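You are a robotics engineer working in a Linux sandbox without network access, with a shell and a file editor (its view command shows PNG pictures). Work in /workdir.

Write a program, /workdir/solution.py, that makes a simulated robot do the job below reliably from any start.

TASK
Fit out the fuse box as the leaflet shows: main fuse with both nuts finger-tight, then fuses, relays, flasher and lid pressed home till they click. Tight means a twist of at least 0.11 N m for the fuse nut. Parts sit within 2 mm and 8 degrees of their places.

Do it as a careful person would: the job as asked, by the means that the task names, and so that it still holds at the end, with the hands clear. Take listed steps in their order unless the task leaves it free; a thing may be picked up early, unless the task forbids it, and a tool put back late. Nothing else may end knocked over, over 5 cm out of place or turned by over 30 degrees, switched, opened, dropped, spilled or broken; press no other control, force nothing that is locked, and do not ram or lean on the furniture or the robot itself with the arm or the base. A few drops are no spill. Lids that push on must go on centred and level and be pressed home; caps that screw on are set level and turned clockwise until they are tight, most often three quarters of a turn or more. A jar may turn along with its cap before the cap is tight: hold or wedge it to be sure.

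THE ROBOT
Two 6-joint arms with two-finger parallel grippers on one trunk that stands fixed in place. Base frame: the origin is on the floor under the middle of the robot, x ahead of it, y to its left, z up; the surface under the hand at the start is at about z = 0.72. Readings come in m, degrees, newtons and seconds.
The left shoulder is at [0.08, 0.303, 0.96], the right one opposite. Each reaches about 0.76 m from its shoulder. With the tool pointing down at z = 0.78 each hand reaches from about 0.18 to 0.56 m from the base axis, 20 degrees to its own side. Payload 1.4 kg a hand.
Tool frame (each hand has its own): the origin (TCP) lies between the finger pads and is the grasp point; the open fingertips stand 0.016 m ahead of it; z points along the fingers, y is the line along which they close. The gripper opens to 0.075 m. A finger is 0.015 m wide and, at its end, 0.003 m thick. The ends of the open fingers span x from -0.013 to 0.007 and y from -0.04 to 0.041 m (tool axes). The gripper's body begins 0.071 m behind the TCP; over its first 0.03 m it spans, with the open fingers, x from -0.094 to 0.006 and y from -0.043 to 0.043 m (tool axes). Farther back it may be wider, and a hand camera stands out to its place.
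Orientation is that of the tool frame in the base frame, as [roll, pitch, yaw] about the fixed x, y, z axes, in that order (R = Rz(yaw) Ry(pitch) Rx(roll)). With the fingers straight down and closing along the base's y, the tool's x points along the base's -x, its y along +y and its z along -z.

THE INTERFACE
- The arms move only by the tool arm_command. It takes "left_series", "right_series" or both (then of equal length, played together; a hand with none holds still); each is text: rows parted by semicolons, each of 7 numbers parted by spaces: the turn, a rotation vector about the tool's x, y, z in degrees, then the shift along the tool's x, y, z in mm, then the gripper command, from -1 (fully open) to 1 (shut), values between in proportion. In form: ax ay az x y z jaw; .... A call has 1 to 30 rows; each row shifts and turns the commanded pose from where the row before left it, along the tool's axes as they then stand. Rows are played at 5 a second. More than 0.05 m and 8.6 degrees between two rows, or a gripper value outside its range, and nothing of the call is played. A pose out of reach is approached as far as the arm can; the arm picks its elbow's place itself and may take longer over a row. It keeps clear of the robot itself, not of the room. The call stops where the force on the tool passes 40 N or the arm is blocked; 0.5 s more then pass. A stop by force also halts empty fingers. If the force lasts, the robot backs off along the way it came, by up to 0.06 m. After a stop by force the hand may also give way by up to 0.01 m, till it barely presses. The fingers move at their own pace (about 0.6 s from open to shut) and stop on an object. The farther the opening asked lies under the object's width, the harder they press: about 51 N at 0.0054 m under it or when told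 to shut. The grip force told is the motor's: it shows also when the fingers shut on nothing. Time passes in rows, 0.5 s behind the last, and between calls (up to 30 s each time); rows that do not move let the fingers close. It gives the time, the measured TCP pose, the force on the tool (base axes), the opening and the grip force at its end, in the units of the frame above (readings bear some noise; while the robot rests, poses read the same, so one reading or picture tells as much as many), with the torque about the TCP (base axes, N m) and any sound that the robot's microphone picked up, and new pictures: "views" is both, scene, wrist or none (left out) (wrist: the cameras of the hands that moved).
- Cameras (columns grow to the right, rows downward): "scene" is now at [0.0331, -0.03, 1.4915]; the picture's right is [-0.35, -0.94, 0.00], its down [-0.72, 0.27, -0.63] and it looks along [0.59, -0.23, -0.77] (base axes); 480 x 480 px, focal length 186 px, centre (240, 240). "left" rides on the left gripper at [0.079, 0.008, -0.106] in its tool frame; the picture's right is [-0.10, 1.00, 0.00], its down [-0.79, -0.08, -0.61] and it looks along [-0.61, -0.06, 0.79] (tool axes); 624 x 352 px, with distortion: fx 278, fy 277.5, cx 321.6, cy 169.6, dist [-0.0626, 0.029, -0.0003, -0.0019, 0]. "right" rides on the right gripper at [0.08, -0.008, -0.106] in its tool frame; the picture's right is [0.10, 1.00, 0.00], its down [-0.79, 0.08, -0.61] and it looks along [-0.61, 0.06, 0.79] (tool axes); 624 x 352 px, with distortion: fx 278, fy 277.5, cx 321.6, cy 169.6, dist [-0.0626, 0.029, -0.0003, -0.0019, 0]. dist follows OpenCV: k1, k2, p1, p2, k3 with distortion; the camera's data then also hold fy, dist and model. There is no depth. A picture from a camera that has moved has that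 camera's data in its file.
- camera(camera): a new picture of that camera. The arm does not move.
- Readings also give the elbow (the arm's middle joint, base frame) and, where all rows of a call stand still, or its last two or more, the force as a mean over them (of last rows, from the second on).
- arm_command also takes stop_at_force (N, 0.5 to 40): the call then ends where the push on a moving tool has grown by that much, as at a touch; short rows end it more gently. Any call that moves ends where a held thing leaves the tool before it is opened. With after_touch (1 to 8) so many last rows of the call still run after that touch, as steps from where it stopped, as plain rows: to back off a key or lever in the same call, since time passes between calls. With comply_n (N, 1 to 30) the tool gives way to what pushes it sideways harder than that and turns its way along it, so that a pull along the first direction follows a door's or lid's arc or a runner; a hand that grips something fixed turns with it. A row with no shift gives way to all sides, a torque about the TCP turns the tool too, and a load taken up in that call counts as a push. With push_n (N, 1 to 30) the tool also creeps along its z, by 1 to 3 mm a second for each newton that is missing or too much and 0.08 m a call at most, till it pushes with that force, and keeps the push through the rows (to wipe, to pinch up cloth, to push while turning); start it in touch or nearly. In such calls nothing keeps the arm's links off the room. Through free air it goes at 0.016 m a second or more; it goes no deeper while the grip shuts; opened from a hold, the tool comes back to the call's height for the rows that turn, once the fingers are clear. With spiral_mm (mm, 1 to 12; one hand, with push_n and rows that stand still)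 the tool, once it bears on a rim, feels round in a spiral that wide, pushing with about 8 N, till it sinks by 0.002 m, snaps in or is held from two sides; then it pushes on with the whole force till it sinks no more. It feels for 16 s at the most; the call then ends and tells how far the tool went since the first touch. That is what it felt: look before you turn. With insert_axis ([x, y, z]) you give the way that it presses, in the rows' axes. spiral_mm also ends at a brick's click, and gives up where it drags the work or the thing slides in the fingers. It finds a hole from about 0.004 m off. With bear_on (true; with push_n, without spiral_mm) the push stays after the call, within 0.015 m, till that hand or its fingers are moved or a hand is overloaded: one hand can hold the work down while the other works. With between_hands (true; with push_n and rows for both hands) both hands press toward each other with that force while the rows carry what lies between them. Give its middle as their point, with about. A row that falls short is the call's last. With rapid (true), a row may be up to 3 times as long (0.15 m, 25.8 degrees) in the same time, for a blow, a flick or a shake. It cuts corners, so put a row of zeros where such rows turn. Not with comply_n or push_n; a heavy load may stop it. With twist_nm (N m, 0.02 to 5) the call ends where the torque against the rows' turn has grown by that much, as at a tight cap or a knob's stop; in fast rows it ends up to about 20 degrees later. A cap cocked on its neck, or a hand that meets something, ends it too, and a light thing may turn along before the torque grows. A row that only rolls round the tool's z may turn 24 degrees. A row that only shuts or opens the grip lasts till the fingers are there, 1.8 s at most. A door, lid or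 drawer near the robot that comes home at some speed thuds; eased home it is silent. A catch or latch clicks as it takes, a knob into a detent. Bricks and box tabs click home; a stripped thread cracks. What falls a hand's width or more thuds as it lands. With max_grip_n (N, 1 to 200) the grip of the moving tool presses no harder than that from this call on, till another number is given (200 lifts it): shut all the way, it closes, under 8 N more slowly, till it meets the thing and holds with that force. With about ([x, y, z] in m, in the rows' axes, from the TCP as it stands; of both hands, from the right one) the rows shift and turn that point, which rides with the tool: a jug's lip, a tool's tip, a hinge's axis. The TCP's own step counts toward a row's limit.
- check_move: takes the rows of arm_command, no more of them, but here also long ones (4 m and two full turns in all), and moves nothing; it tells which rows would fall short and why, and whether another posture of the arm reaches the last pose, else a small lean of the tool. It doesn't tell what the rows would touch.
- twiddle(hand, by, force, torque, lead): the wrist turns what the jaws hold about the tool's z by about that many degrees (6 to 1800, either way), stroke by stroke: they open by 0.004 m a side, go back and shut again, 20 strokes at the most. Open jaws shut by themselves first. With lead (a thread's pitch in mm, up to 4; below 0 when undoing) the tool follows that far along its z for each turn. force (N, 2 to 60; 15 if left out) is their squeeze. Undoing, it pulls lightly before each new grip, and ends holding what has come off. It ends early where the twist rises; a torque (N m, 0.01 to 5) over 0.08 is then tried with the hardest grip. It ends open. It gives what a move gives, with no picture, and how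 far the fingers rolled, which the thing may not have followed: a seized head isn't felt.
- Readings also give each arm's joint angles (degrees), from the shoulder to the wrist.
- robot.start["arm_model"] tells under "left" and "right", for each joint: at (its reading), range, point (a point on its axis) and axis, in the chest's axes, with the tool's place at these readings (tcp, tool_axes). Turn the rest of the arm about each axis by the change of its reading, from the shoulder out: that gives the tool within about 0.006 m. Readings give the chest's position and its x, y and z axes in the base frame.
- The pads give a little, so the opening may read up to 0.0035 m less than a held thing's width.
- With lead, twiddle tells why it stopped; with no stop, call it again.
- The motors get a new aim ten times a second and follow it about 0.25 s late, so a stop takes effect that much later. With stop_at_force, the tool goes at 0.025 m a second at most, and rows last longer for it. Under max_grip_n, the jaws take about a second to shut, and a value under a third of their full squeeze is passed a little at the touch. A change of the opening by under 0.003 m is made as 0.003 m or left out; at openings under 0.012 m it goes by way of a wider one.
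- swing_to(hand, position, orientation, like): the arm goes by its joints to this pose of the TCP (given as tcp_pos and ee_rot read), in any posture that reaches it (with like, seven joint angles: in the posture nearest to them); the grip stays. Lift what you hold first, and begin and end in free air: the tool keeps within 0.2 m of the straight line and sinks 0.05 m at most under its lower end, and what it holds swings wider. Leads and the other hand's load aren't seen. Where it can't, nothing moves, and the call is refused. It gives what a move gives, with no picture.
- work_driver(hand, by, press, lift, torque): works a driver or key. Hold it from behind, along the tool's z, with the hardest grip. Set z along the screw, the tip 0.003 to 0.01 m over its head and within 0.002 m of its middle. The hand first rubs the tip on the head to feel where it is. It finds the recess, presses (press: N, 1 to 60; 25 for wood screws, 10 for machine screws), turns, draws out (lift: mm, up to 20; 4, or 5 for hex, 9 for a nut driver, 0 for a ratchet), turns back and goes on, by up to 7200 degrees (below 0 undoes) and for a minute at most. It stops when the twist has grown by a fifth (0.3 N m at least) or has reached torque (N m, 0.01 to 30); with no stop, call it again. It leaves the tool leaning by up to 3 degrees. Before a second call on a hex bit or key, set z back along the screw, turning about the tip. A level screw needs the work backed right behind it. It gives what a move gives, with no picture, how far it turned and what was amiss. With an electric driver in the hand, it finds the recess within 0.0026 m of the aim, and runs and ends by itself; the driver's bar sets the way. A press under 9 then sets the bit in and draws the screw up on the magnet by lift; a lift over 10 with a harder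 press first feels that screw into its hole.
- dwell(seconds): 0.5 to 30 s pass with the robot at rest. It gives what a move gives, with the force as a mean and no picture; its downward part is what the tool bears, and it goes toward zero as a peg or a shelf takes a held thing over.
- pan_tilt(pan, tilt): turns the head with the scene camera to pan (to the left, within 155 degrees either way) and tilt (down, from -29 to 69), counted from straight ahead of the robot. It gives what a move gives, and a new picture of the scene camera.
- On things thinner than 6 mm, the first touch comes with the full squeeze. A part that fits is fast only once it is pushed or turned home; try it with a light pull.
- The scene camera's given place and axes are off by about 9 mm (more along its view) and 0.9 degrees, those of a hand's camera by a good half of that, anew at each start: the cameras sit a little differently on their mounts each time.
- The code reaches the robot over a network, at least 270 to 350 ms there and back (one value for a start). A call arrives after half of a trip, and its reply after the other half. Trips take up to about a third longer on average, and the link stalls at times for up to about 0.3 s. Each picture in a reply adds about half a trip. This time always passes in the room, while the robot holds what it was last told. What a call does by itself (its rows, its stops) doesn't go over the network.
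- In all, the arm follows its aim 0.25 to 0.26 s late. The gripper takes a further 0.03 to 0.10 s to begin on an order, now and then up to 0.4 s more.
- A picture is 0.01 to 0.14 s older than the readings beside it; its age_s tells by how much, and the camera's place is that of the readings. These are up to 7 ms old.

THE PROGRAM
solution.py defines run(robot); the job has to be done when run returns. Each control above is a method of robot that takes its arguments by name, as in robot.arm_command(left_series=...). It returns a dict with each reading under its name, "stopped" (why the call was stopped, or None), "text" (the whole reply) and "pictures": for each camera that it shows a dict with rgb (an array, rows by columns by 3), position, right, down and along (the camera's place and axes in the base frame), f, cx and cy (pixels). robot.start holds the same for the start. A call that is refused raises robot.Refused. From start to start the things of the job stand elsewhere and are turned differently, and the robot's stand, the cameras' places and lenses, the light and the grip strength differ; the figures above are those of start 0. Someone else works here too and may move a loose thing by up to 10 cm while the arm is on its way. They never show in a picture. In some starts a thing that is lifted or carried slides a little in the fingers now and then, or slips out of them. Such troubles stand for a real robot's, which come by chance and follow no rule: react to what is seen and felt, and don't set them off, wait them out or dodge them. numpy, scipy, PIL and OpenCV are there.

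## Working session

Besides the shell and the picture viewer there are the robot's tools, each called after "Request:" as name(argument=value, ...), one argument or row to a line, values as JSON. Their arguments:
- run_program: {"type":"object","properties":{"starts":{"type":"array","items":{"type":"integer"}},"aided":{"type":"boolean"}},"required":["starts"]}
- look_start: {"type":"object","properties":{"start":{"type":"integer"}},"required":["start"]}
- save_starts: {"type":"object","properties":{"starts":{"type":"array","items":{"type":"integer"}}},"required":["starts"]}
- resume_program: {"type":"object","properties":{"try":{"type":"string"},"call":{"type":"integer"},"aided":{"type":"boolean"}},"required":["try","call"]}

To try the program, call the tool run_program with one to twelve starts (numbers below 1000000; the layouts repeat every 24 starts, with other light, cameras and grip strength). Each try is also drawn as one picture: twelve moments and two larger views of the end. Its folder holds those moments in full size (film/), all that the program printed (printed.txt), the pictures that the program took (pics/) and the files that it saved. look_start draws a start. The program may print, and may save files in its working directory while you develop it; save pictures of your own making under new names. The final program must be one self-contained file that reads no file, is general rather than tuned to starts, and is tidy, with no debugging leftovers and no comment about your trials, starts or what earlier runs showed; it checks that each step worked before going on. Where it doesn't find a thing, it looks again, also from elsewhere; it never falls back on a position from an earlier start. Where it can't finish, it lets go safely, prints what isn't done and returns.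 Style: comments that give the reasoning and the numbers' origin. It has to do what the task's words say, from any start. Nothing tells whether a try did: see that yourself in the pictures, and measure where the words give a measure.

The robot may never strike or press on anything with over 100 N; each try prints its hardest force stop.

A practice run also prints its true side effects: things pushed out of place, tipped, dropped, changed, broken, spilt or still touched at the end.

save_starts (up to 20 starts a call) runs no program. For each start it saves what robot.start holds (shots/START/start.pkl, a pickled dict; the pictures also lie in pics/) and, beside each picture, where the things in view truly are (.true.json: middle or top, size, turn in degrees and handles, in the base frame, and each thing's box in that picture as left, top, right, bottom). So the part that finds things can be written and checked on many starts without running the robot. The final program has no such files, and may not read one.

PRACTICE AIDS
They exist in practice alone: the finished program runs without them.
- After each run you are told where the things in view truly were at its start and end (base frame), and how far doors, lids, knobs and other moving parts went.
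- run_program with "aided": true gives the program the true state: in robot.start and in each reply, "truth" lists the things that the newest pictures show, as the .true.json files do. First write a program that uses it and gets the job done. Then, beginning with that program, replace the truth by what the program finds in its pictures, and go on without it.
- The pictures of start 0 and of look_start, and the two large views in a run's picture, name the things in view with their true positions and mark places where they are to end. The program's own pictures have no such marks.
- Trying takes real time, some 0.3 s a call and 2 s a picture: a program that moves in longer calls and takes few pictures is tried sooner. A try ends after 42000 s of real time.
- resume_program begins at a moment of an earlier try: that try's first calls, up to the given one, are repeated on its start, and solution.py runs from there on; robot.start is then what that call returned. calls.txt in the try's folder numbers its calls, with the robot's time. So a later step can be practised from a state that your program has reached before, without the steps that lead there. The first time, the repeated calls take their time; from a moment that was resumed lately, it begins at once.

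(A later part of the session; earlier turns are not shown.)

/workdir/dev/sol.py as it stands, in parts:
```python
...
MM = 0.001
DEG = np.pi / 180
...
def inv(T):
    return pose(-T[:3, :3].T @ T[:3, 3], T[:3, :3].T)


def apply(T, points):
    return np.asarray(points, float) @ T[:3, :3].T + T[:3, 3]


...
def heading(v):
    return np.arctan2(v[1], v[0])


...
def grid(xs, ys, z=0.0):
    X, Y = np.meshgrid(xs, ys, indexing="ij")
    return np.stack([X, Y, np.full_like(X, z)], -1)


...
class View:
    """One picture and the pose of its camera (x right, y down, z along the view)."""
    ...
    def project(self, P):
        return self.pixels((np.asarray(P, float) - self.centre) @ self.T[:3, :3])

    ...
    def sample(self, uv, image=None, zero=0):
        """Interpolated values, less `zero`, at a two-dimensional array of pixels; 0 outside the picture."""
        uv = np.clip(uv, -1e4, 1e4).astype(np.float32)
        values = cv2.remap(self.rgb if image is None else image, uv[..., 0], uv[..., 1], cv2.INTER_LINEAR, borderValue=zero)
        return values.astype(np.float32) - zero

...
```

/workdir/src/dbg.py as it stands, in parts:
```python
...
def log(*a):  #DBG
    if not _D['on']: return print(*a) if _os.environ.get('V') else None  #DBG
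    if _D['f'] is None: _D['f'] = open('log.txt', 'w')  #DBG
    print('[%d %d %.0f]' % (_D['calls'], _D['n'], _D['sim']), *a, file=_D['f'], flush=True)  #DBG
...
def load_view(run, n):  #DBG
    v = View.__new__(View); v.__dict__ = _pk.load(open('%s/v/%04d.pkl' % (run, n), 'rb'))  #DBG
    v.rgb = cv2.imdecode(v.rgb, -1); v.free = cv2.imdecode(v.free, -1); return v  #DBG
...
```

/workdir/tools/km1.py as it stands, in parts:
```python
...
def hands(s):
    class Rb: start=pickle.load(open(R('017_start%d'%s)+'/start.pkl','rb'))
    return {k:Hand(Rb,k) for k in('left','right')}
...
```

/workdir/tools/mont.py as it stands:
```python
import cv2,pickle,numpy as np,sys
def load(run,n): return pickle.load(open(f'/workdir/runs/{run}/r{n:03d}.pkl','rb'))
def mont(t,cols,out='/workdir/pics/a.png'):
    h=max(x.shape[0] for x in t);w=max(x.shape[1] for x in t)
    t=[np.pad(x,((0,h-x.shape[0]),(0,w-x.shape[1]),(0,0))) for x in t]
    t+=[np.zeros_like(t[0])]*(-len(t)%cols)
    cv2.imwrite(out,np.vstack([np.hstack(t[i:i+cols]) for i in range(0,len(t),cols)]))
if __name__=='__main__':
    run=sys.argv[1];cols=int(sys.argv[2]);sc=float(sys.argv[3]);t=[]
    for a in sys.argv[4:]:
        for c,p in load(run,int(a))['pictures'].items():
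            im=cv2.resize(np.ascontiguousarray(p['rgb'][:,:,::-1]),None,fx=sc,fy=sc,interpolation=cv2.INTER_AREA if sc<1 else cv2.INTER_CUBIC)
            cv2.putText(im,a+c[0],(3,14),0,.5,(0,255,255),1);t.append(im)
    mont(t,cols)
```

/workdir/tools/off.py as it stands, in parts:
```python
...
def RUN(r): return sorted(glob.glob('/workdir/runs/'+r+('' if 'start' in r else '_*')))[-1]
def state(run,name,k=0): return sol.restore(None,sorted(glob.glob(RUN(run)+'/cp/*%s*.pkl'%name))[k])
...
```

Request:
run_program(
  starts=[18,11,23,16,3,12,19,10],
)

```text
start 18: the program ran to its end; ended at 1786 s after 731 calls; force stops 4, the hardest at 130 N; side effects: none; picture: runs/033_start18/film.png
truly, at the start (base frame, m): main fuse middle [0.247, 0.086, 0.726], turned 18.0 degrees; ten amp fuse middle [0.69, 0.167, 0.722], turned 16.0 degrees; fifteen amp fuse middle [0.655, 0.092, 0.722], turned 23.0 degrees; twenty amp fuse middle [0.729, 0.094, 0.722], turned -153.0 degrees; ten amp fuse middle [0.72, -0.011, 0.722], turned -135.0 degrees; thirty amp fuse middle [0.505, 0.116, 0.727], turned -50.0 degrees; fifteen amp fuse middle [0.507, 0.097, 0.722], turned 60.0 degrees; five amp fuse middle [0.339, -0.009, 0.722], turned 12.0 degrees; twenty amp fuse middle [0.364, -0.083, 0.722], turned -170.0 degrees; horn relay middle [0.613, 0.202, 0.734], turned -125.0 degrees; fan relay middle [0.277, 0.04, 0.734], turned -108.0 degrees; pump relay middle [0.509, 0.248, 0.734], turned 11.0 degrees; flasher unit middle [0.353, 0.078, 0.734], turned -55.0 degrees; cartridge fuse middle [0.441, -0.114, 0.726], turned -134.0 degrees; cartridge fuse middle [0.692, 0.018, 0.726], turned 86.0 degrees; fuse nut middle [0.373, 0.038, 0.725], turned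 146.0 degrees
truly, at the end (base frame, m): main fuse middle [0.247, 0.086, 0.726], turned 18.0 degrees; twenty amp fuse middle [0.729, 0.094, 0.722], turned -153.0 degrees; ten amp fuse middle [0.72, -0.011, 0.722], turned -135.0 degrees; fifteen amp fuse middle [0.507, 0.097, 0.722], turned 17.0 degrees; twenty amp fuse middle [0.364, -0.083, 0.722], turned -170.0 degrees; horn relay middle [0.613, 0.202, 0.734], turned -125.0 degrees; fan relay middle [0.277, 0.04, 0.734], turned -108.0 degrees; pump relay middle [0.509, 0.248, 0.734], turned 11.0 degrees; flasher unit middle [0.353, 0.078, 0.734], turned -55.0 degrees; cartridge fuse middle [0.441, -0.114, 0.726], turned -134.0 degrees; fuse box lid middle [0.236, 0.54, 0.749], turned 129.0 degrees; fuse block middle [0.541, -0.018, 0.728], turned -60.0 degrees; fuse box leaflet middle [0.648, 0.456, 0.853], turned -62.0 degrees
time

start 11: the program ran to its end; ended at 1649 s after 787 calls; force stops 0; side effects: fb lid is still touched; picture: runs/033_start11/film.png
truly, at the start (base frame, m): main fuse middle [0.376, 0.184, 0.726], turned -157.0 degrees; ten amp fuse middle [0.458, 0.093, 0.722], turned 142.0 degrees; fifteen amp fuse middle [0.439, 0.027, 0.722], turned 178.0 degrees; ten amp fuse middle [0.427, 0.125, 0.722], turned 43.0 degrees; thirty amp fuse middle [0.718, 0.154, 0.722], turned -165.0 degrees; fifteen amp fuse middle [0.654, -0.008, 0.722], turned 143.0 degrees; five amp fuse middle [0.333, 0.04, 0.722], turned 114.0 degrees; twenty amp fuse middle [0.41, 0.038, 0.722], turned -163.0 degrees; horn relay middle [0.565, -0.04, 0.737], turned -83.0 degrees; fan relay middle [0.53, 0.22, 0.737], turned 97.0 degrees; pump relay middle [0.633, -0.349, 0.734],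 turned -17.0 degrees; flasher unit middle [0.358, -0.16, 0.734], turned 94.0 degrees; cartridge fuse middle [0.5, -0.332, 0.726], turned 111.0 degrees; cartridge fuse middle [0.437, -0.024, 0.726], turned -107.0 degrees; fuse nut middle [0.548, 0.31, 0.725], turned 115.0 degrees; fuse nut middle [0.393, 0.059, 0.725], turned -14.0 degrees
truly, at the end (base frame, m): main fuse middle [0.376, 0.184, 0.726], turned -157.0 degrees; twenty amp fuse middle [0.76, -0.175, 0.722], turned -26.0 degrees; ten amp fuse middle [0.497, 0.097, 0.751], turned -83.0 degrees; thirty amp fuse middle [0.718, 0.154, 0.722], turned -165.0 degrees; fifteen amp fuse middle [0.654, -0.008, 0.722], turned 143.0 degrees; horn relay middle [0.575, 0.167, 0.756], turned -83.0 degrees; fan relay middle [0.53, 0.22, 0.737], turned 97.0 degrees; pump relay middle [0.633, -0.349, 0.734], turned -17.0 degrees; flasher unit middle [0.358, -0.16, 0.734], turned 94.0 degrees; cartridge fuse middle [0.5, -0.332, 0.726], turned 111.0 degrees; fuse box lid middle [0.544, 0.094, 0.778], turned -85.0 degrees; fuse block middle [0.584, -0.159, 0.728], turned -83.0 degrees; fuse box leaflet middle [0.856, 0.204, 0.853], turned -79.0 degrees
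time

start 23: the program ran to its end; ended at 1860 s after 711 calls; force stops 0; side effects: fb link1 is still touched; picture: runs/033_start23/film.png
truly, at the start (base frame, m): main fuse middle [0.301, 0.059, 0.726], turned -132.0 degrees; ten amp fuse middle [0.478, -0.374, 0.739], turned 13.0 degrees; fifteen amp fuse middle [0.396, -0.464, 0.722], turned 49.0 degrees; twenty amp fuse middle [0.677, -0.311, 0.722], turned 1.0 degrees; ten amp fuse middle [0.669, -0.123, 0.722], turned -98.0 degrees; thirty amp fuse middle [0.368, -0.101, 0.722], turned -70.0 degrees; fifteen amp fuse middle [0.276, -0.352, 0.722], turned -159.0 degrees; five amp fuse middle [0.46, -0.199, 0.722], turned 135.0 degrees; twenty amp fuse middle [0.534, -0.159, 0.729], turned -144.0 degrees; horn relay middle [0.29, -0.131, 0.734], turned -68.0 degrees; fan relay middle [0.585, -0.166, 0.734], turned -179.0 degrees; pump relay middle [0.595, -0.054, 0.734], turned 87.0 degrees; flasher unit middle [0.356, -0.293, 0.734], turned -135.0 degrees; cartridge fuse middle [0.421, -0.359, 0.726], turned 124.0 degrees; cartridge fuse middle [0.716, -0.182, 0.726], turned -158.0 degrees; fuse nut middle [0.554, 0.089, 0.725], turned -52.0 degrees
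truly, at the end (base frame, m): 
The 10 A fuse of slot 4 was not found.
time

start 16: the program ran to its end; ended at 1431 s after 609 calls; force stops 1, the hardest at 40 N; side effects: none; picture: runs/033_start16/film.png
truly, at the start (base frame, m): main fuse middle [0.53, 0.153, 0.726], turned -71.0 degrees; ten amp fuse middle [0.379, -0.106, 0.722], turned 24.0 degrees; fifteen amp fuse middle [0.238, -0.396, 0.722], turned 1.0 degrees; twenty amp fuse middle [0.376, -0.152, 0.722], turned 73.0 degrees; ten amp fuse middle [0.621, -0.393, 0.722], turned -115.0 degrees; thirty amp fuse middle [0.494, -0.071, 0.726], turned 63.0 degrees; fifteen amp fuse middle [0.707, -0.488, 0.722], turned -125.0 degrees; five amp fuse middle [0.6, -0.34, 0.722], turned -142.0 degrees; twenty amp fuse middle [0.351, -0.266, 0.722], turned 45.0 degrees; horn relay middle [0.643, -0.495, 0.734], turned 9.0 degrees; fan relay middle [0.619, -0.556, 0.734], turned -134.0 degrees; pump relay middle [0.255, -0.273, 0.734], turned 126.0 degrees; flasher unit middle [0.458, -0.645, 0.734], turned -120.0 degrees; cartridge fuse middle [0.298, -0.541, 0.726], turned -82.0 degrees; cartridge fuse middle [0.204, -0.358, 0.726], turned 138.0 degrees; fuse nut middle [0.346, -0.191, 0.725], turned 33.0 degrees
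truly, at the end (base frame, m): main fuse middle [0.492, 0.174, 0.726], turned -145.0 degrees; ten amp fuse middle [0.379, -0.106, 0.722], turned 24.0 degrees; fifteen amp fuse middle [0.238, -0.396, 0.722], turned 1.0 degrees; twenty amp fuse middle [0.376, -0.152, 0.722], turned 73.0 degrees; ten amp fuse middle [0.621, -0.393, 0.722], turned -115.0 degrees; thirty amp fuse middle [0.494, -0.071, 0.726], turned 63.0 degrees; five amp fuse middle [0.6, -0.34, 0.722], turned -142.0 degrees; twenty amp fuse middle [0.351, -0.266, 0.722], turned 45.0 degrees; horn relay middle [0.643, -0.495, 0.734], turned 9.0 degrees; fan relay middle [0.619, -0.556, 0.734], turned -134.0 degrees; pump relay middle [0.255, -0.273, 0.734], turned 126.0 degrees; flasher unit middle [0.528, -0.28, 0.756], turned -105.0 degrees; cartridge fuse middle [0.298, -0.541, 0.726], turned -82.0 degrees; cartridge fuse middle [0.513, -0.166, 0.747], turned 76.0 degrees; fuse nut middle [0.346, -0.191, 0.725], turned 33.0 degrees; fuse nut middle [0.631, -0.271, 0.725], turned 73.0 degrees

start 3: the program ran to its end; ended at 1397 s after 611 calls; force stops 0; side effects: none; picture: runs/033_start3/film.png
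truly, at the start (base frame, m): main fuse middle [0.268, 0.255, 0.726], turned -102.0 degrees; ten amp fuse middle [0.617, -0.233, 0.722], turned -136.0 degrees; fifteen amp fuse middle [0.625, -0.338, 0.722], turned 114.0 degrees; twenty amp fuse middle [0.619, -0.176, 0.722], turned -163.0 degrees; ten amp fuse middle [0.451, -0.165, 0.726], turned 90.0 degrees; thirty amp fuse middle [0.36, -0.146, 0.722], turned -64.0 degrees; fifteen amp fuse middle [0.297, -0.241, 0.722], turned -12.0 degrees; five amp fuse middle [0.623, -0.122, 0.722], turned -152.0 degrees; twenty amp fuse middle [0.281, -0.309, 0.722], turned -39.0 degrees; horn relay middle [0.353, -0.421, 0.734], turned -37.0 degrees; fan relay middle [0.613, 0.019, 0.734], turned 42.0 degrees; pump relay middle [0.609, -0.049, 0.734], turned 36.0 degrees; flasher unit middle [0.304, -0.076, 0.734], turned -170.0 degrees; cartridge fuse middle [0.5, -0.442, 0.726], turned 111.0 degrees; cartridge fuse middle [0.651, -0.425, 0.726], turned -102.0 degrees; fuse nut middle [0.347, 0.01, 0.725], turned -167.0 degrees
truly, at the end (base frame, m): main fuse middle [0.589, -0.117, 0.729], turned -148.0 degrees; ten amp fuse middle [0.617, -0.233, 0.722], turned -136.0 degrees; fifteen amp fuse middle [0.625, -0.338, 0.722], turned 114.0 degrees; twenty amp fuse middle [0.619, -0.176, 0.722], turned -163.0 degrees; ten amp fuse middle [0.451, -0.165, 0.726], turned 90.0 degrees; thirty amp fuse middle [0.36, -0.146, 0.722], turned -64.0 degrees; fifteen amp fuse middle [0.297, -0.241, 0.722], turned -12.0 degrees; five amp fuse middle [0.623, -0.122, 0.722], turned -152.0 degrees; twenty amp fuse middle [0.281, -0.309, 0.722], turned -39.0 degrees; horn relay middle [0.353, -0.421, 0.734], turned -37.0 degrees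; fan relay middle [0.613, 0.019, 0.734], turned 42.0 degrees; pump relay middle [0.609, -0.049, 0.734], turned 36.0 degrees; flasher unit middle [0.304, -0.076, 0.734], turned -170.0 degrees; cartridge fuse middle [0.5, -0.442, 0.726], turned 111.0 degrees; fuse nut middle [0.347, 0.01, 0.725], turned -167.0 degrees; fuse box lid middle [0.572, 0.284, 0.749], turned 75.0 degrees

start 12: the program ran to its end; ended at 916 s after 420 calls; force stops 0; side effects: none; picture: runs/033_start12/film.png
truly, at the start (base frame, m): main fuse middle [0.539, 0.206, 0.726], turned 22.0 degrees; ten amp fuse middle [0.317, -0.158, 0.722], turned 65.0 degrees; fifteen amp fuse middle [0.675, -0.315, 0.722], turned -158.0 degrees; twenty amp fuse middle [0.48, 0.077, 0.722], turned 140.0 degrees; ten amp fuse middle [0.479, 0.032, 0.722], turned 174.0 degrees; thirty amp fuse middle [0.404, 0.074, 0.722], turned -160.0 degrees; five amp fuse middle [0.344, -0.219, 0.722], turned 79.0 degrees; twenty amp fuse middle [0.392, -0.404, 0.722], turned 65.0 degrees; horn relay middle [0.42, -0.037, 0.734], turned 60.0 degrees; fan relay middle [0.763, -0.31, 0.734], turned -35.0 degrees; pump relay middle [0.736, 0.055, 0.734], turned 80.0 degrees; flasher unit middle [0.34, -0.289, 0.734], turned -89.0 degrees; cartridge fuse middle [0.398, -0.288, 0.726], turned 83.0 degrees; cartridge fuse middle [0.752, -0.226, 0.726], turned -178.0 degrees; fuse nut middle [0.459, -0.073, 0.725], turned -160.0 degrees; fuse nut middle [0.578, 0.315, 0.725], turned -161.0 degrees
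truly, at the end (base frame, m): main fuse middle [0.586, -0.077, 0.757], turned -106.0 degrees; ten amp fuse middle [0.317, -0.158, 0.722], turned 65.0 degrees; fifteen amp fuse middle [0.675, -0.315, 0.722], turned -158.0 degrees; five amp fuse middle [0.344, -0.219, 0.722], turned 79.0 degrees; twenty amp fuse middle [0.392, -0.404, 0.722], turned 65.0 degrees; horn relay middle [0.42, -0.037, 0.734], turned 60.0 degrees; fan relay middle [0.763, -0.31, 0.734], turned -35.0 degrees; pump relay middle [0.736, 0.055, 0.734], turned 80.0 degrees; flasher unit middle [0.34, -0.289, 0.734], turned -89.0 degrees; cartridge fuse middle [0.398, -0.288, 0.726], turned 83.0 degrees; cartridge fuse middle [0.752, -0.226, 0.726], turned -178.0 degrees; fuse nut middle [0.592, -0.053, 0.765], turned 151.0 degrees; fuse nut middle [0.58, -0.102, 0.765], turned -99.0 degrees; fuse box lid middle [0.797, 0.23, 0.749], turned 142.0 degrees; fuse block middle [0.542, -0.285, 0.728], turned -105.0 degrees

start 19: the program ran to its end; ended at 1673 s after 772 calls; force stops 0; side effects: fb lid is still touched; picture: runs/033_start19/film.png
truly, at the start (base frame, m): main fuse middle [0.439, 0.184, 0.726], turned -123.0 degrees; ten amp fuse middle [0.355, -0.168, 0.722], turned 13.0 degrees; fifteen amp fuse middle [0.645, -0.278, 0.722], turned -122.0 degrees; twenty amp fuse middle [0.47, -0.179, 0.73], turned -10.0 degrees; ten amp fuse middle [0.375, -0.099, 0.722], turned -147.0 degrees; thirty amp fuse middle [0.408, -0.182, 0.722], turned 172.0 degrees; fifteen amp fuse middle [0.427, -0.134, 0.722], turned -130.0 degrees; five amp fuse middle [0.3, -0.295, 0.722], turned 164.0 degrees; twenty amp fuse middle [0.643, -0.188, 0.722], turned 89.0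 degrees; horn relay middle [0.652, -0.402, 0.734], turned 152.0 degrees; fan relay middle [0.4, -0.015, 0.734], turned 173.0 degrees; pump relay middle [0.374, -0.383, 0.734], turned 45.0 degrees; flasher unit middle [0.272, -0.126, 0.734], turned 119.0 degrees; cartridge fuse middle [0.506, -0.476, 0.726], turned 95.0 degrees; cartridge fuse middle [0.656, -0.137, 0.726], turned 35.0 degrees; fuse nut middle [0.678, -0.001, 0.725], turned -171.0 degrees
truly, at the end (base frame, m): main fuse middle [0.439, 0.184, 0.726], turned -123.0 degrees; ten amp fuse middle [0.355, -0.168, 0.722], turned 13.0 degrees; fifteen amp fuse middle [0.645, -0.278, 0.722], turned -122.0 degrees; ten amp fuse middle [0.339, -0.049, 0.722], turned 32.0 degrees; thirty amp fuse middle [0.408, -0.182, 0.722], turned 172.0 degrees; fifteen amp fuse middle [0.427, -0.134, 0.722], turned -130.0 degrees; five amp fuse middle [0.3, -0.295, 0.722], turned 164.0 degrees; twenty amp fuse middle [0.472, -0.135, 0.751], turned 80.0 degrees; fan relay middle [0.4, -0.015, 0.734], turned 173.0 degrees; pump relay middle [0.566, -0.106, 0.756], turned -100.0 degrees; flasher unit middle [0.558, -0.151, 0.756], turned 81.0 degrees; cartridge fuse middle [0.656, -0.137, 0.726], turned 35.0 degrees; fuse nut middle [0.678, -0.001, 0.725], turned -171.0 degrees; fuse nut middle [0.662, -0.08, 0.725], turned -40.0 degrees; fuse box lid middle [0.532, -0.072, 0.78], turned -100.0 degrees; fuse block middle [0.492, -0.327, 0.728], turned -100.0 degrees
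time

start 10: the program ran to its end; ended at 1592 s after 766 calls; force stops 0; side effects: fb lid is still touched; picture: runs/033_start10/film.png
truly, at the start (base frame, m): main fuse middle [0.422, 0.164, 0.726], turned 2.0 degrees; ten amp fuse middle [0.281, -0.294, 0.722], turned -150.0 degrees; fifteen amp fuse middle [0.376, 0.018, 0.722], turned -173.0 degrees; twenty amp fuse middle [0.379, -0.297, 0.722], turned 146.0 degrees; ten amp fuse middle [0.646, -0.134, 0.722], turned -70.0 degrees; thirty amp fuse middle [0.494, -0.154, 0.722], turned 67.0 degrees; fifteen amp fuse middle [0.526, -0.134, 0.73], turned 159.0 degrees; five amp fuse middle [0.403, -0.111, 0.722], turned 71.0 degrees; twenty amp fuse middle [0.292, -0.023, 0.722], turned -80.0 degrees; horn relay middle [0.695, -0.232, 0.734], turned -118.0 degrees; fan relay middle [0.57, -0.453, 0.734], turned -119.0 degrees; pump relay middle [0.353, -0.169, 0.734], turned 3.0 degrees; flasher unit middle [0.322, -0.213, 0.734], turned 148.0 degrees; cartridge fuse middle [0.611, -0.026, 0.726], turned 17.0 degrees; fuse nut middle [0.585, 0.208, 0.725], turned 173.0 degrees; fuse nut middle [0.608, 0.024, 0.725], turned 49.0 degrees
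truly, at the end (base frame, m): main fuse middle [0.422, 0.164, 0.726], turned 2.0 degrees; ten amp fuse middle [0.281, -0.294, 0.722], turned -150.0 degrees; twenty amp fuse middle [0.379, -0.297, 0.722], turned 146.0 degrees; ten amp fuse middle [0.646, -0.134, 0.722], turned -70.0 degrees; thirty amp fuse middle [0.494, -0.154, 0.722], turned 67.0 degrees; fifteen amp fuse middle [0.526, -0.134, 0.73], turned 159.0 degrees; five amp fuse middle [0.403, -0.111, 0.722], turned 71.0 degrees; horn relay middle [0.695, -0.232, 0.734], turned -118.0 degrees; fan relay middle [0.64, -0.002, 0.734], turned 151.0 degrees; pump relay middle [0.353, -0.169, 0.734], turned 3.0 degrees; flasher unit middle [0.322, -0.213, 0.734], turned 148.0 degrees; cartridge fuse middle [0.253, -0.359, 0.726], turned 123.0 degrees; cartridge fuse middle [0.611, -0.026, 0.726], turned 17.0 degrees; fuse nut middle [0.585, 0.208, 0.725], turned 173.0 degrees; fuse nut middle [0.604, 0.036, 0.725], turned 44.0 degrees; fuse box lid middle [0.321, 0.298, 0.749], turned -120.0 degrees
time
```

```bash
cd /workdir; cat > tools/story <<'E'
#!/bin/bash
# tools/story RUN [pattern]
for d in /workdir/runs/$1*; do echo "== $(basename $d)"; grep -E "${2:-TROUBLE|RESULT|DRAG|PICK|MEET|checkpoint (found|calib|gath)}" $d/log.txt | sed -E 's/ +/ /g; s/\[ /[/g; s/\.( |\])/\1/g; s/ fuse of slot /#/' | cut -c1-${3:-110}; done
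E
chmod +x tools/story; tools/story 033_start18; grep -n -B2 -A1 -iE "force|blocked" runs/033_start18/trace.txt | sed -E 's/ +/ /g' | cut -c1-330
```

```text
== 033_start18
[51 25 144] checkpoint calibrated
[367 172 1052] checkpoint found
[367 172 1052] PICK 10 A#1 left [0 1 -0] [1 0 0] 40 0 0.0051 0.0351
[399 175 1123] PICK 10 A#1 right [0 1 -0] [-1 0 0] 0 0 0.0051 0.0351
[415 178 1158] MEET [0.32 -0.12 0.8 ] [-0.19 0.8 -0.57] [-0.24 -0.58 -0.78] [0 -1 0] 0
[469 203 1272] RESULT 10 A#1
[469 203 1272] PICK 30 A#5 left [0 1 -0] [-1 0 0] 40 0 0.0051 0.0351
[486 205 1306] TROUBLE the fingers missed the 30 A#5
[499 209 1330] PICK 30 A#5 left [0 1 -0] [-1 0 0] 15 0 0.0051 0.0351
[524 212 1377] PICK 30 A#5 right [0 1 -0] [-1 0 0] 0 0 0.0051 0.0351
[544 215 1418] MEET [0.32 -0.12 0.8 ] [-0.18 0.81 -0.56] [-0.24 -0.58 -0.78] [0 -1 0] 0
[602 238 1526] RESULT 30 A#5
[602 238 1526] PICK 15 A#6 left [0 1 -0] [1 0 0] 40 -12 0.0051 0.0351
[633 241 1590] PICK 15 A#6 right [0 1 -0] [-1 0 0] 0 0 0.0051 0.0351
[650 244 1627] MEET [0.32 -0.12 0.8 ] [-0.18 0.8 -0.57] [-0.24 -0.58 -0.78] [0 -1 0] 0
[703 264 1735] RESULT 15 A#6
[703 264 1735] DRAG 40 A cartridge left [-53.03 53.03 0 ] [19.84 74.98 56.63 -2.82 85.81 85.18] [-0 -0.74 -0.6
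219-219 628.0 652/55 send r tip [ 729.05 -297.99 778.9 ] q [ 1.09 69.98 50.59 20.08 106.41 88.49] F [-1.4 0.9 0.1] M [-0.11 -0.05 0.02] op 0.0749 0.0 
220-220 629.1 653/55 send r tip [ 729.05 -297.91 778.9 ] q [ 1.1 69.98 50.59 20.08 106.41 88.49] F [-1.66 1. 0.96] M [-0.13 -0.04 -0.02] op 0.0749 0.0 
221:221 632.5 657/55 send r tip [ 524.05 -357.86 811.5 ] q [-9.87 43.47 80.16 42.97 92.87 45.97] F [ 3.5 2.5 -3.4] M [0.02 0.12 0.05] op 0.0749 0.1 stopped in row 11 (right hand): the force on the tool passed its limit at 90 N (the readings are from after the stop); the commanded pose is now the measured one the right forearm le
222-222 633.6 659/55 rebase r tip [ 524.5 -356.05 810.79] q [-9.54 44.05 79.18 44.1 93.4 47.49] F [ 0.9 -1.3 -2.2] M [ 0.45 0.02 -0.1 ] op 0.0749 0.0 the right forearm leant on something, up to 5 N stops so far: 1, the hardest at 90 N
223-223 634.7 660/55 send l tip [259.61 420.92 933.74] q [-31.89 -0.23 111.1 66.81 89.21 -4.09] F [-0.03 0.24 0.22] M [ 0.01 0.01 -0.01] op 0.0749 0.1 the right forearm leant on something, up to 4 N stops so far: 1, the hardest at 90 N
224:224 636.5 662/55 send r tip [ 508.79 -360.99 811.89] q [-10.51 42.18 82.02 44.33 92.77 43.98] F [ 0.3 0.3 -2.6] M [ 0.18 0.07 -0.01] op 0.0749 0.1 stopped in row 4 (right hand): the force on the tool passed its limit at 40 N (the readings are from after the stop); the commanded pose is now the measured one the right forearm 
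225-225 637.5 663/55 rebase r tip [ 509.13 -359.98 811.31] q [-10.42 42.28 82.01 44.33 92.8 44.69] F [-0.2 -1.1 -0.2] M [ 0.03 0.01 -0.04] op 0.0749 0.1 the right forearm leant on something, up to 6 N stops so far: 2, the hardest at 90 N
226-226 638.7 664/55 send l tip [259.61 420.95 933.74] q [-31.89 -0.23 111.1 66.8 89.21 -4.09] F [-0.05 0.12 -0.14] M [-0.02 -0.01 0.01] op 0.0749 0.1 stops so far: 2, the hardest at 90 N
227:227 640.8 667/55 send r tip [ 451.22 -377.42 816.63] q [-14. 36.49 90.21 47.51 91.86 34.46] F [ 0.5 -0.5 -1.9] M [0.11 0.26 0.09] op 0.0749 0.1 stopped in row 5 (right hand): the arm was blocked (forearm on something outside); the commanded pose is now the measured one the right forearm leant on something, up to 94 N stops s
228-228 641.9 668/55 rebase r tip [ 451.8 -376.03 816.13] q [-13.89 36.59 90.2 47.49 91.78 35.26] F [0. 0.5 0. ] M [ 0.02 -0.04 -0.01] op 0.0749 0.1 stops so far: 3, the hardest at 90 N
229-229 643.0 669/55 send l tip [259.61 420.95 933.74] q [-31.89 -0.23 111.1 66.8 89.21 -4.09] F [ 0.01 -0.21 -0.19] M [-0.02 -0.01 0.02] op 0.0749 0.0 stops so far: 3, the hardest at 90 N
230:230 645.1 672/55 send r tip [ 425.7 -383.99 818.27] q [-15.59 33.78 94.32 48.12 91.6 29.67] F [-1.5 0.6 -1.4] M [0.03 0.06 0.07] op 0.0749 0.0 stopped in row 5 (right hand): the force on the tool passed its limit at 62 N (the readings are from after the stop); the commanded pose is now the measured one the right forearm lean
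231-231 646.3 673/55 rebase r tip [ 425.58 -383.71 818.03] q [-15.6 33.78 94.38 48.11 91.59 30.11] F [-0.5 0.2 -0.2] M [-0.02 0.01 -0.01] op 0.0749 0.0 stops so far: 4, the hardest at 90 N
232-232 647.4 674/55 send l tip [259.61 420.95 933.74] q [-31.89 -0.23 111.1 66.8 89.21 -4.09] F [-0.32 0.02 -0.2 ] M [ 0.03 -0.01 0. ] op 0.0749 0.1 stops so far: 4, the hardest at 90 N
233:233 649.4 676/55 send r tip [ 391.62 -391.52 822.61] q [-17.73 30.6 98.6 50.4 91.78 24.89] F [-2.1 0.2 -0.7] M [-0.03 0.02 0.05] op 0.0749 0.1 stopped in row 5 (right hand): the force on the tool passed its limit at 130 N (the readings are from after the stop); the commanded pose is now the measured one the right forearm lea
234-234 650.5 678/55 rebase r tip [ 391.25 -391.45 822.46] q [-17.8 30.59 98.68 50.4 91.7 25.1 ] F [-1.4 0.1 1.1] M [0. 0. 0.] op 0.0749 0.0 stops so far: 5, the hardest at 130 N
--
321-321 912.3 948/97 send r tip [373.59 -8.9 753.33] q [33.42 64.4 58.31 67.69 78.57 45.57] F [1.5 1.3 0. ] M [-0.02 0.04 -0.03] op 0.0749 0.0 stops so far: 5, the hardest at 130 N
322-322 913.4 949/97 send r tip [373.4 -8.6 753.05] q [33.47 64.42 58.34 67.62 78.57 45.59] F [ 2.36 1.1 -0.08] M [-0.02 0.04 -0.02] op 0.0749 0.1 stops so far: 5, the hardest at 130 N
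323:323 918.2 953/97 send r tip [ 556.01 -254.53 777.69] q [-4.47 66.35 49.29 65.21 75.8 72.28] F [-0.5 0.5 0.2] M [ 0. 0.04 -0.01] op 0.0749 0.1 stopped in row 18 (right hand): the arm was blocked (forearm on something outside); the commanded pose is now the measured one the right forearm leant on something, up to 45 N hardest 
324-324 919.3 954/97 rebase r tip [ 555.94 -253.2 777.99] q [-4.32 66.31 49.32 65.21 75.79 72.31] F [0.4 0. 0.1] M [-0.02 0. 0.03] op 0.0749 0.1 hardest press of base, trunk or arm so far: 44 N stops so far: 6, the hardest at 130 N
325-325 920.3 956/97 send r tip [ 555.94 -253.14 777.99] q [-4.31 66.31 49.32 65.21 75.79 72.31] F [-0.06 0.19 -0.01] M [ 0. -0.03 -0.02] op 0.0749 0.0 hardest press of base, trunk or arm so far: 44 N stops so far: 6, the hardest at 130 N
326:326 922.1 958/97 send r tip [ 538.8 -254.78 782.1 ] q [-4.28 63.09 54.39 64.78 76.64 68.19] F [ 1.4 0. -0.8] M [0.03 0. 0.02] op 0.0749 0.1 stopped in row 4 (right hand): the arm was blocked; the commanded pose is now the measured one the right forearm leant on something, up to 19 N hardest press of base, trunk or arm so far
327-327 923.2 959/97 rebase r tip [ 539.22 -253. 781.36] q [-4.1 63.15 54.49 64.63 76.61 68.98] F [1.4 0.1 0.9] M [0.03 0.04 0. ] op 0.0749 0.1 hardest press of base, trunk or arm so far: 44 N stops so far: 7, the hardest at 130 N
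328-328 924.3 960/97 send l tip [263.68 422.85 935.79] q [-31.5 -0.23 110.47 66.5 89.47 -4.39] F [-0.02 -0.3 0.12] M [ 0.02 0.01 -0.03] op 0.0749 0.1 hardest press of base, trunk or arm so far: 44 N stops so far: 7, the hardest at 130 N
329:329 926.4 961/97 send r tip [ 511.44 -257.91 799.89] q [-4.1 56.67 62.09 65. 78.39 61.87] F [-1.2 -0.4 0.9] M [0. 0. 0.01] op 0.0749 0.0 stopped in row 5 (right hand): the arm was blocked; the commanded pose is now the measured one the right forearm leant on something, up to 10 N hardest press of base, trunk or arm so far: 4
330-330 927.5 962/97 rebase r tip [ 511.17 -257.19 799.89] q [-4.01 56.63 62.17 65. 78.4 62.01] F [-0.2 1.2 0.3] M [-0.01 -0.01 0.02] op 0.0749 0.1 hardest press of base, trunk or arm so far: 44 N stops so far: 8, the hardest at 130 N
331-331 928.6 963/97 send l tip [263.68 422.85 935.79] q [-31.5 -0.23 110.47 66.5 89.47 -4.39] F [ 0.12 -0.09 0.24] M [ 0. -0.02 0. ] op 0.0749 0.1 hardest press of base, trunk or arm so far: 44 N stops so far: 8, the hardest at 130 N
332:332 930.6 964/97 send r tip [ 488.42 -262.36 813.56] q [-4.2 51.46 68.3 64.92 79.63 56.48] F [-2.1 0.4 0. ] M [-0.01 0.01 0.01] op 0.0749 0.0 stopped in row 5 (right hand): the arm was blocked (forearm on something outside); the commanded pose is now the measured one the right forearm leant on something, up to 14 N hardest p
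333-333 931.6 965/97 rebase r tip [ 488.49 -261.26 813.33] q [-4.09 51.5 68.32 64.92 79.6 56.97] F [-1.3 1. -0.3] M [-0.01 0. 0. ] op 0.0749 0.0 hardest press of base, trunk or arm so far: 44 N stops so far: 9, the hardest at 130 N
```

View /workdir/runs/033_start18/film.png

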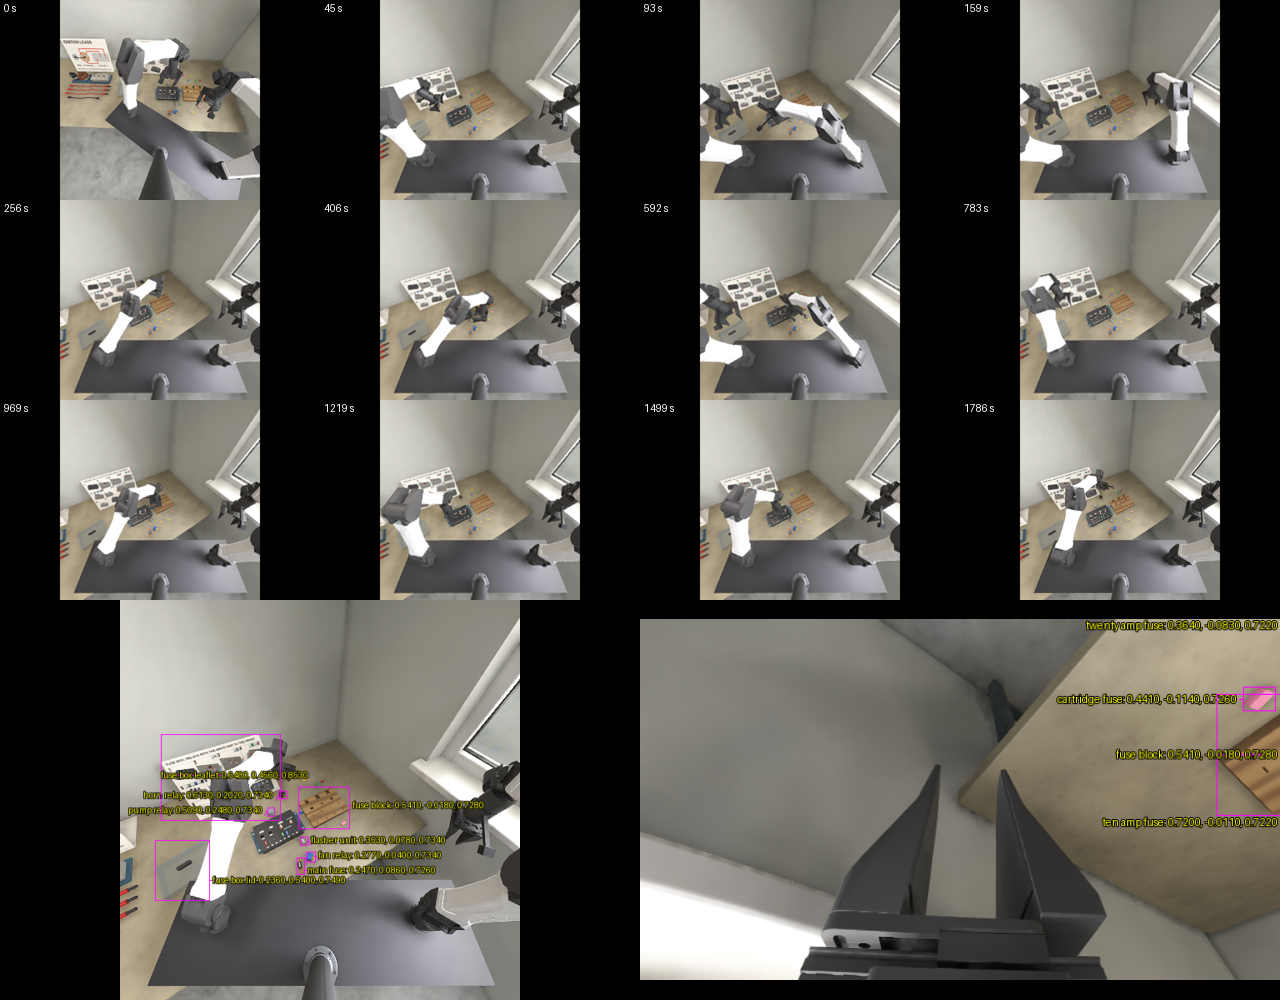

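```bash
cd /workdir; cat > /tmp/r.py <<'E'
import sys;sys.path[:0]=['/workdir/tools','/tmp']
from off import *
B=pickle.load(open('/workdir/dev/boxes.pkl','rb')); print(B[0])
t=[]
for s in range(24):
    v=View(pickle.load(open('/workdir/shots/%d/start.pkl'%s,'rb'))['pictures']['scene'])
    t.append(cv2.resize(v.rgb[:,:,::-1],(200,200),interpolation=cv2.INTER_AREA))
mont(t,8)
E
python3 /tmp/r.py
```

```text
[[ 0.99  0.14  0.    0.55]
 [-0.14  0.99  0.   -0.19]
 [ 0.    0.    1.    0.75]
 [ 0.    0.    0.    1.  ]]
```

View /workdir/pics/a.png

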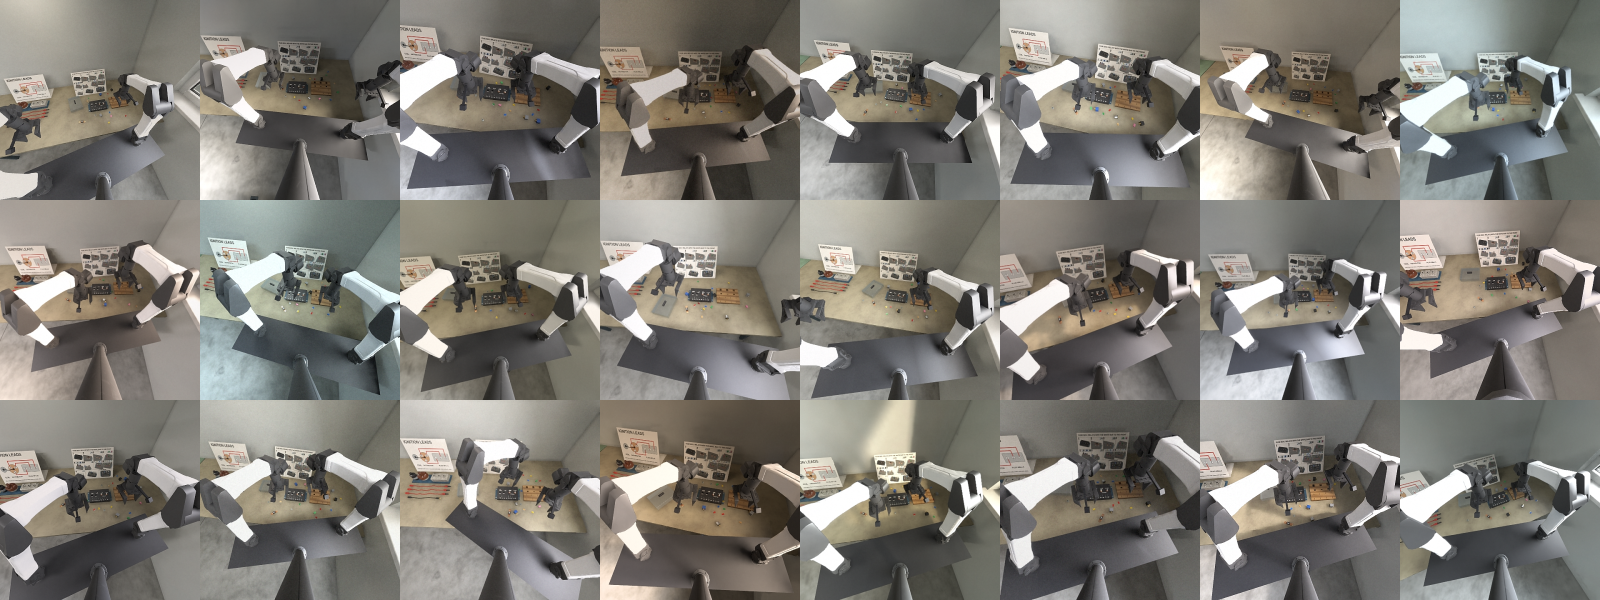

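```bash
cd /workdir; cat > /tmp/r.py <<'E'
import sys;sys.path[:0]=['/workdir/tools','/tmp']
from off import *
t=[]
for run in ['033_start18','033_start11','033_start16','031_start4','033_start12','033_start23']:
    r=state(run,'calibrated'); v=load_view(RUN(run),1); print(run,(r.box[:3,3]/MM).round(),heading(r.box[:,0])/DEG,(apply(inv(r.box),r.hands[1].shoulder)/MM).round())
    xs=np.arange(.5,-.6,-.0025);ys=np.arange(.3,-1.,-.0025)
    im=np.ascontiguousarray(v.sample(v.project(apply(r.box,grid(xs,ys,-.028))))[:,:,::-1].astype(np.uint8))
    for x in range(0,len(xs),40):
        for y in range(0,len(ys),40): cv2.circle(im,(y,x),2 if (x,y)==(200,120) else 1,(0,0,255),-1)
    t.append(im)
mont(t,3)
E
python3 /tmp/r.py
```

```text
033_start18 [402. 199. 748.] 30.260702634076196 [-547. -259.  171.]
033_start11 [542.  92. 748.] 6.824832777929748 [-525. -332.  171.]
033_start16 [ 502. -200.  748.] -14.508702971566674 [-403. -207.  171.]
031_start4 [475.  38. 748.] -9.59012455563772 [-353. -402.  171.]
033_start12 [598. -36. 748.] -14.49923145757267 [-454. -390.  171.]
033_start23 [474. -60. 748.] 13.05851695973071 [-458. -141.  171.]
```

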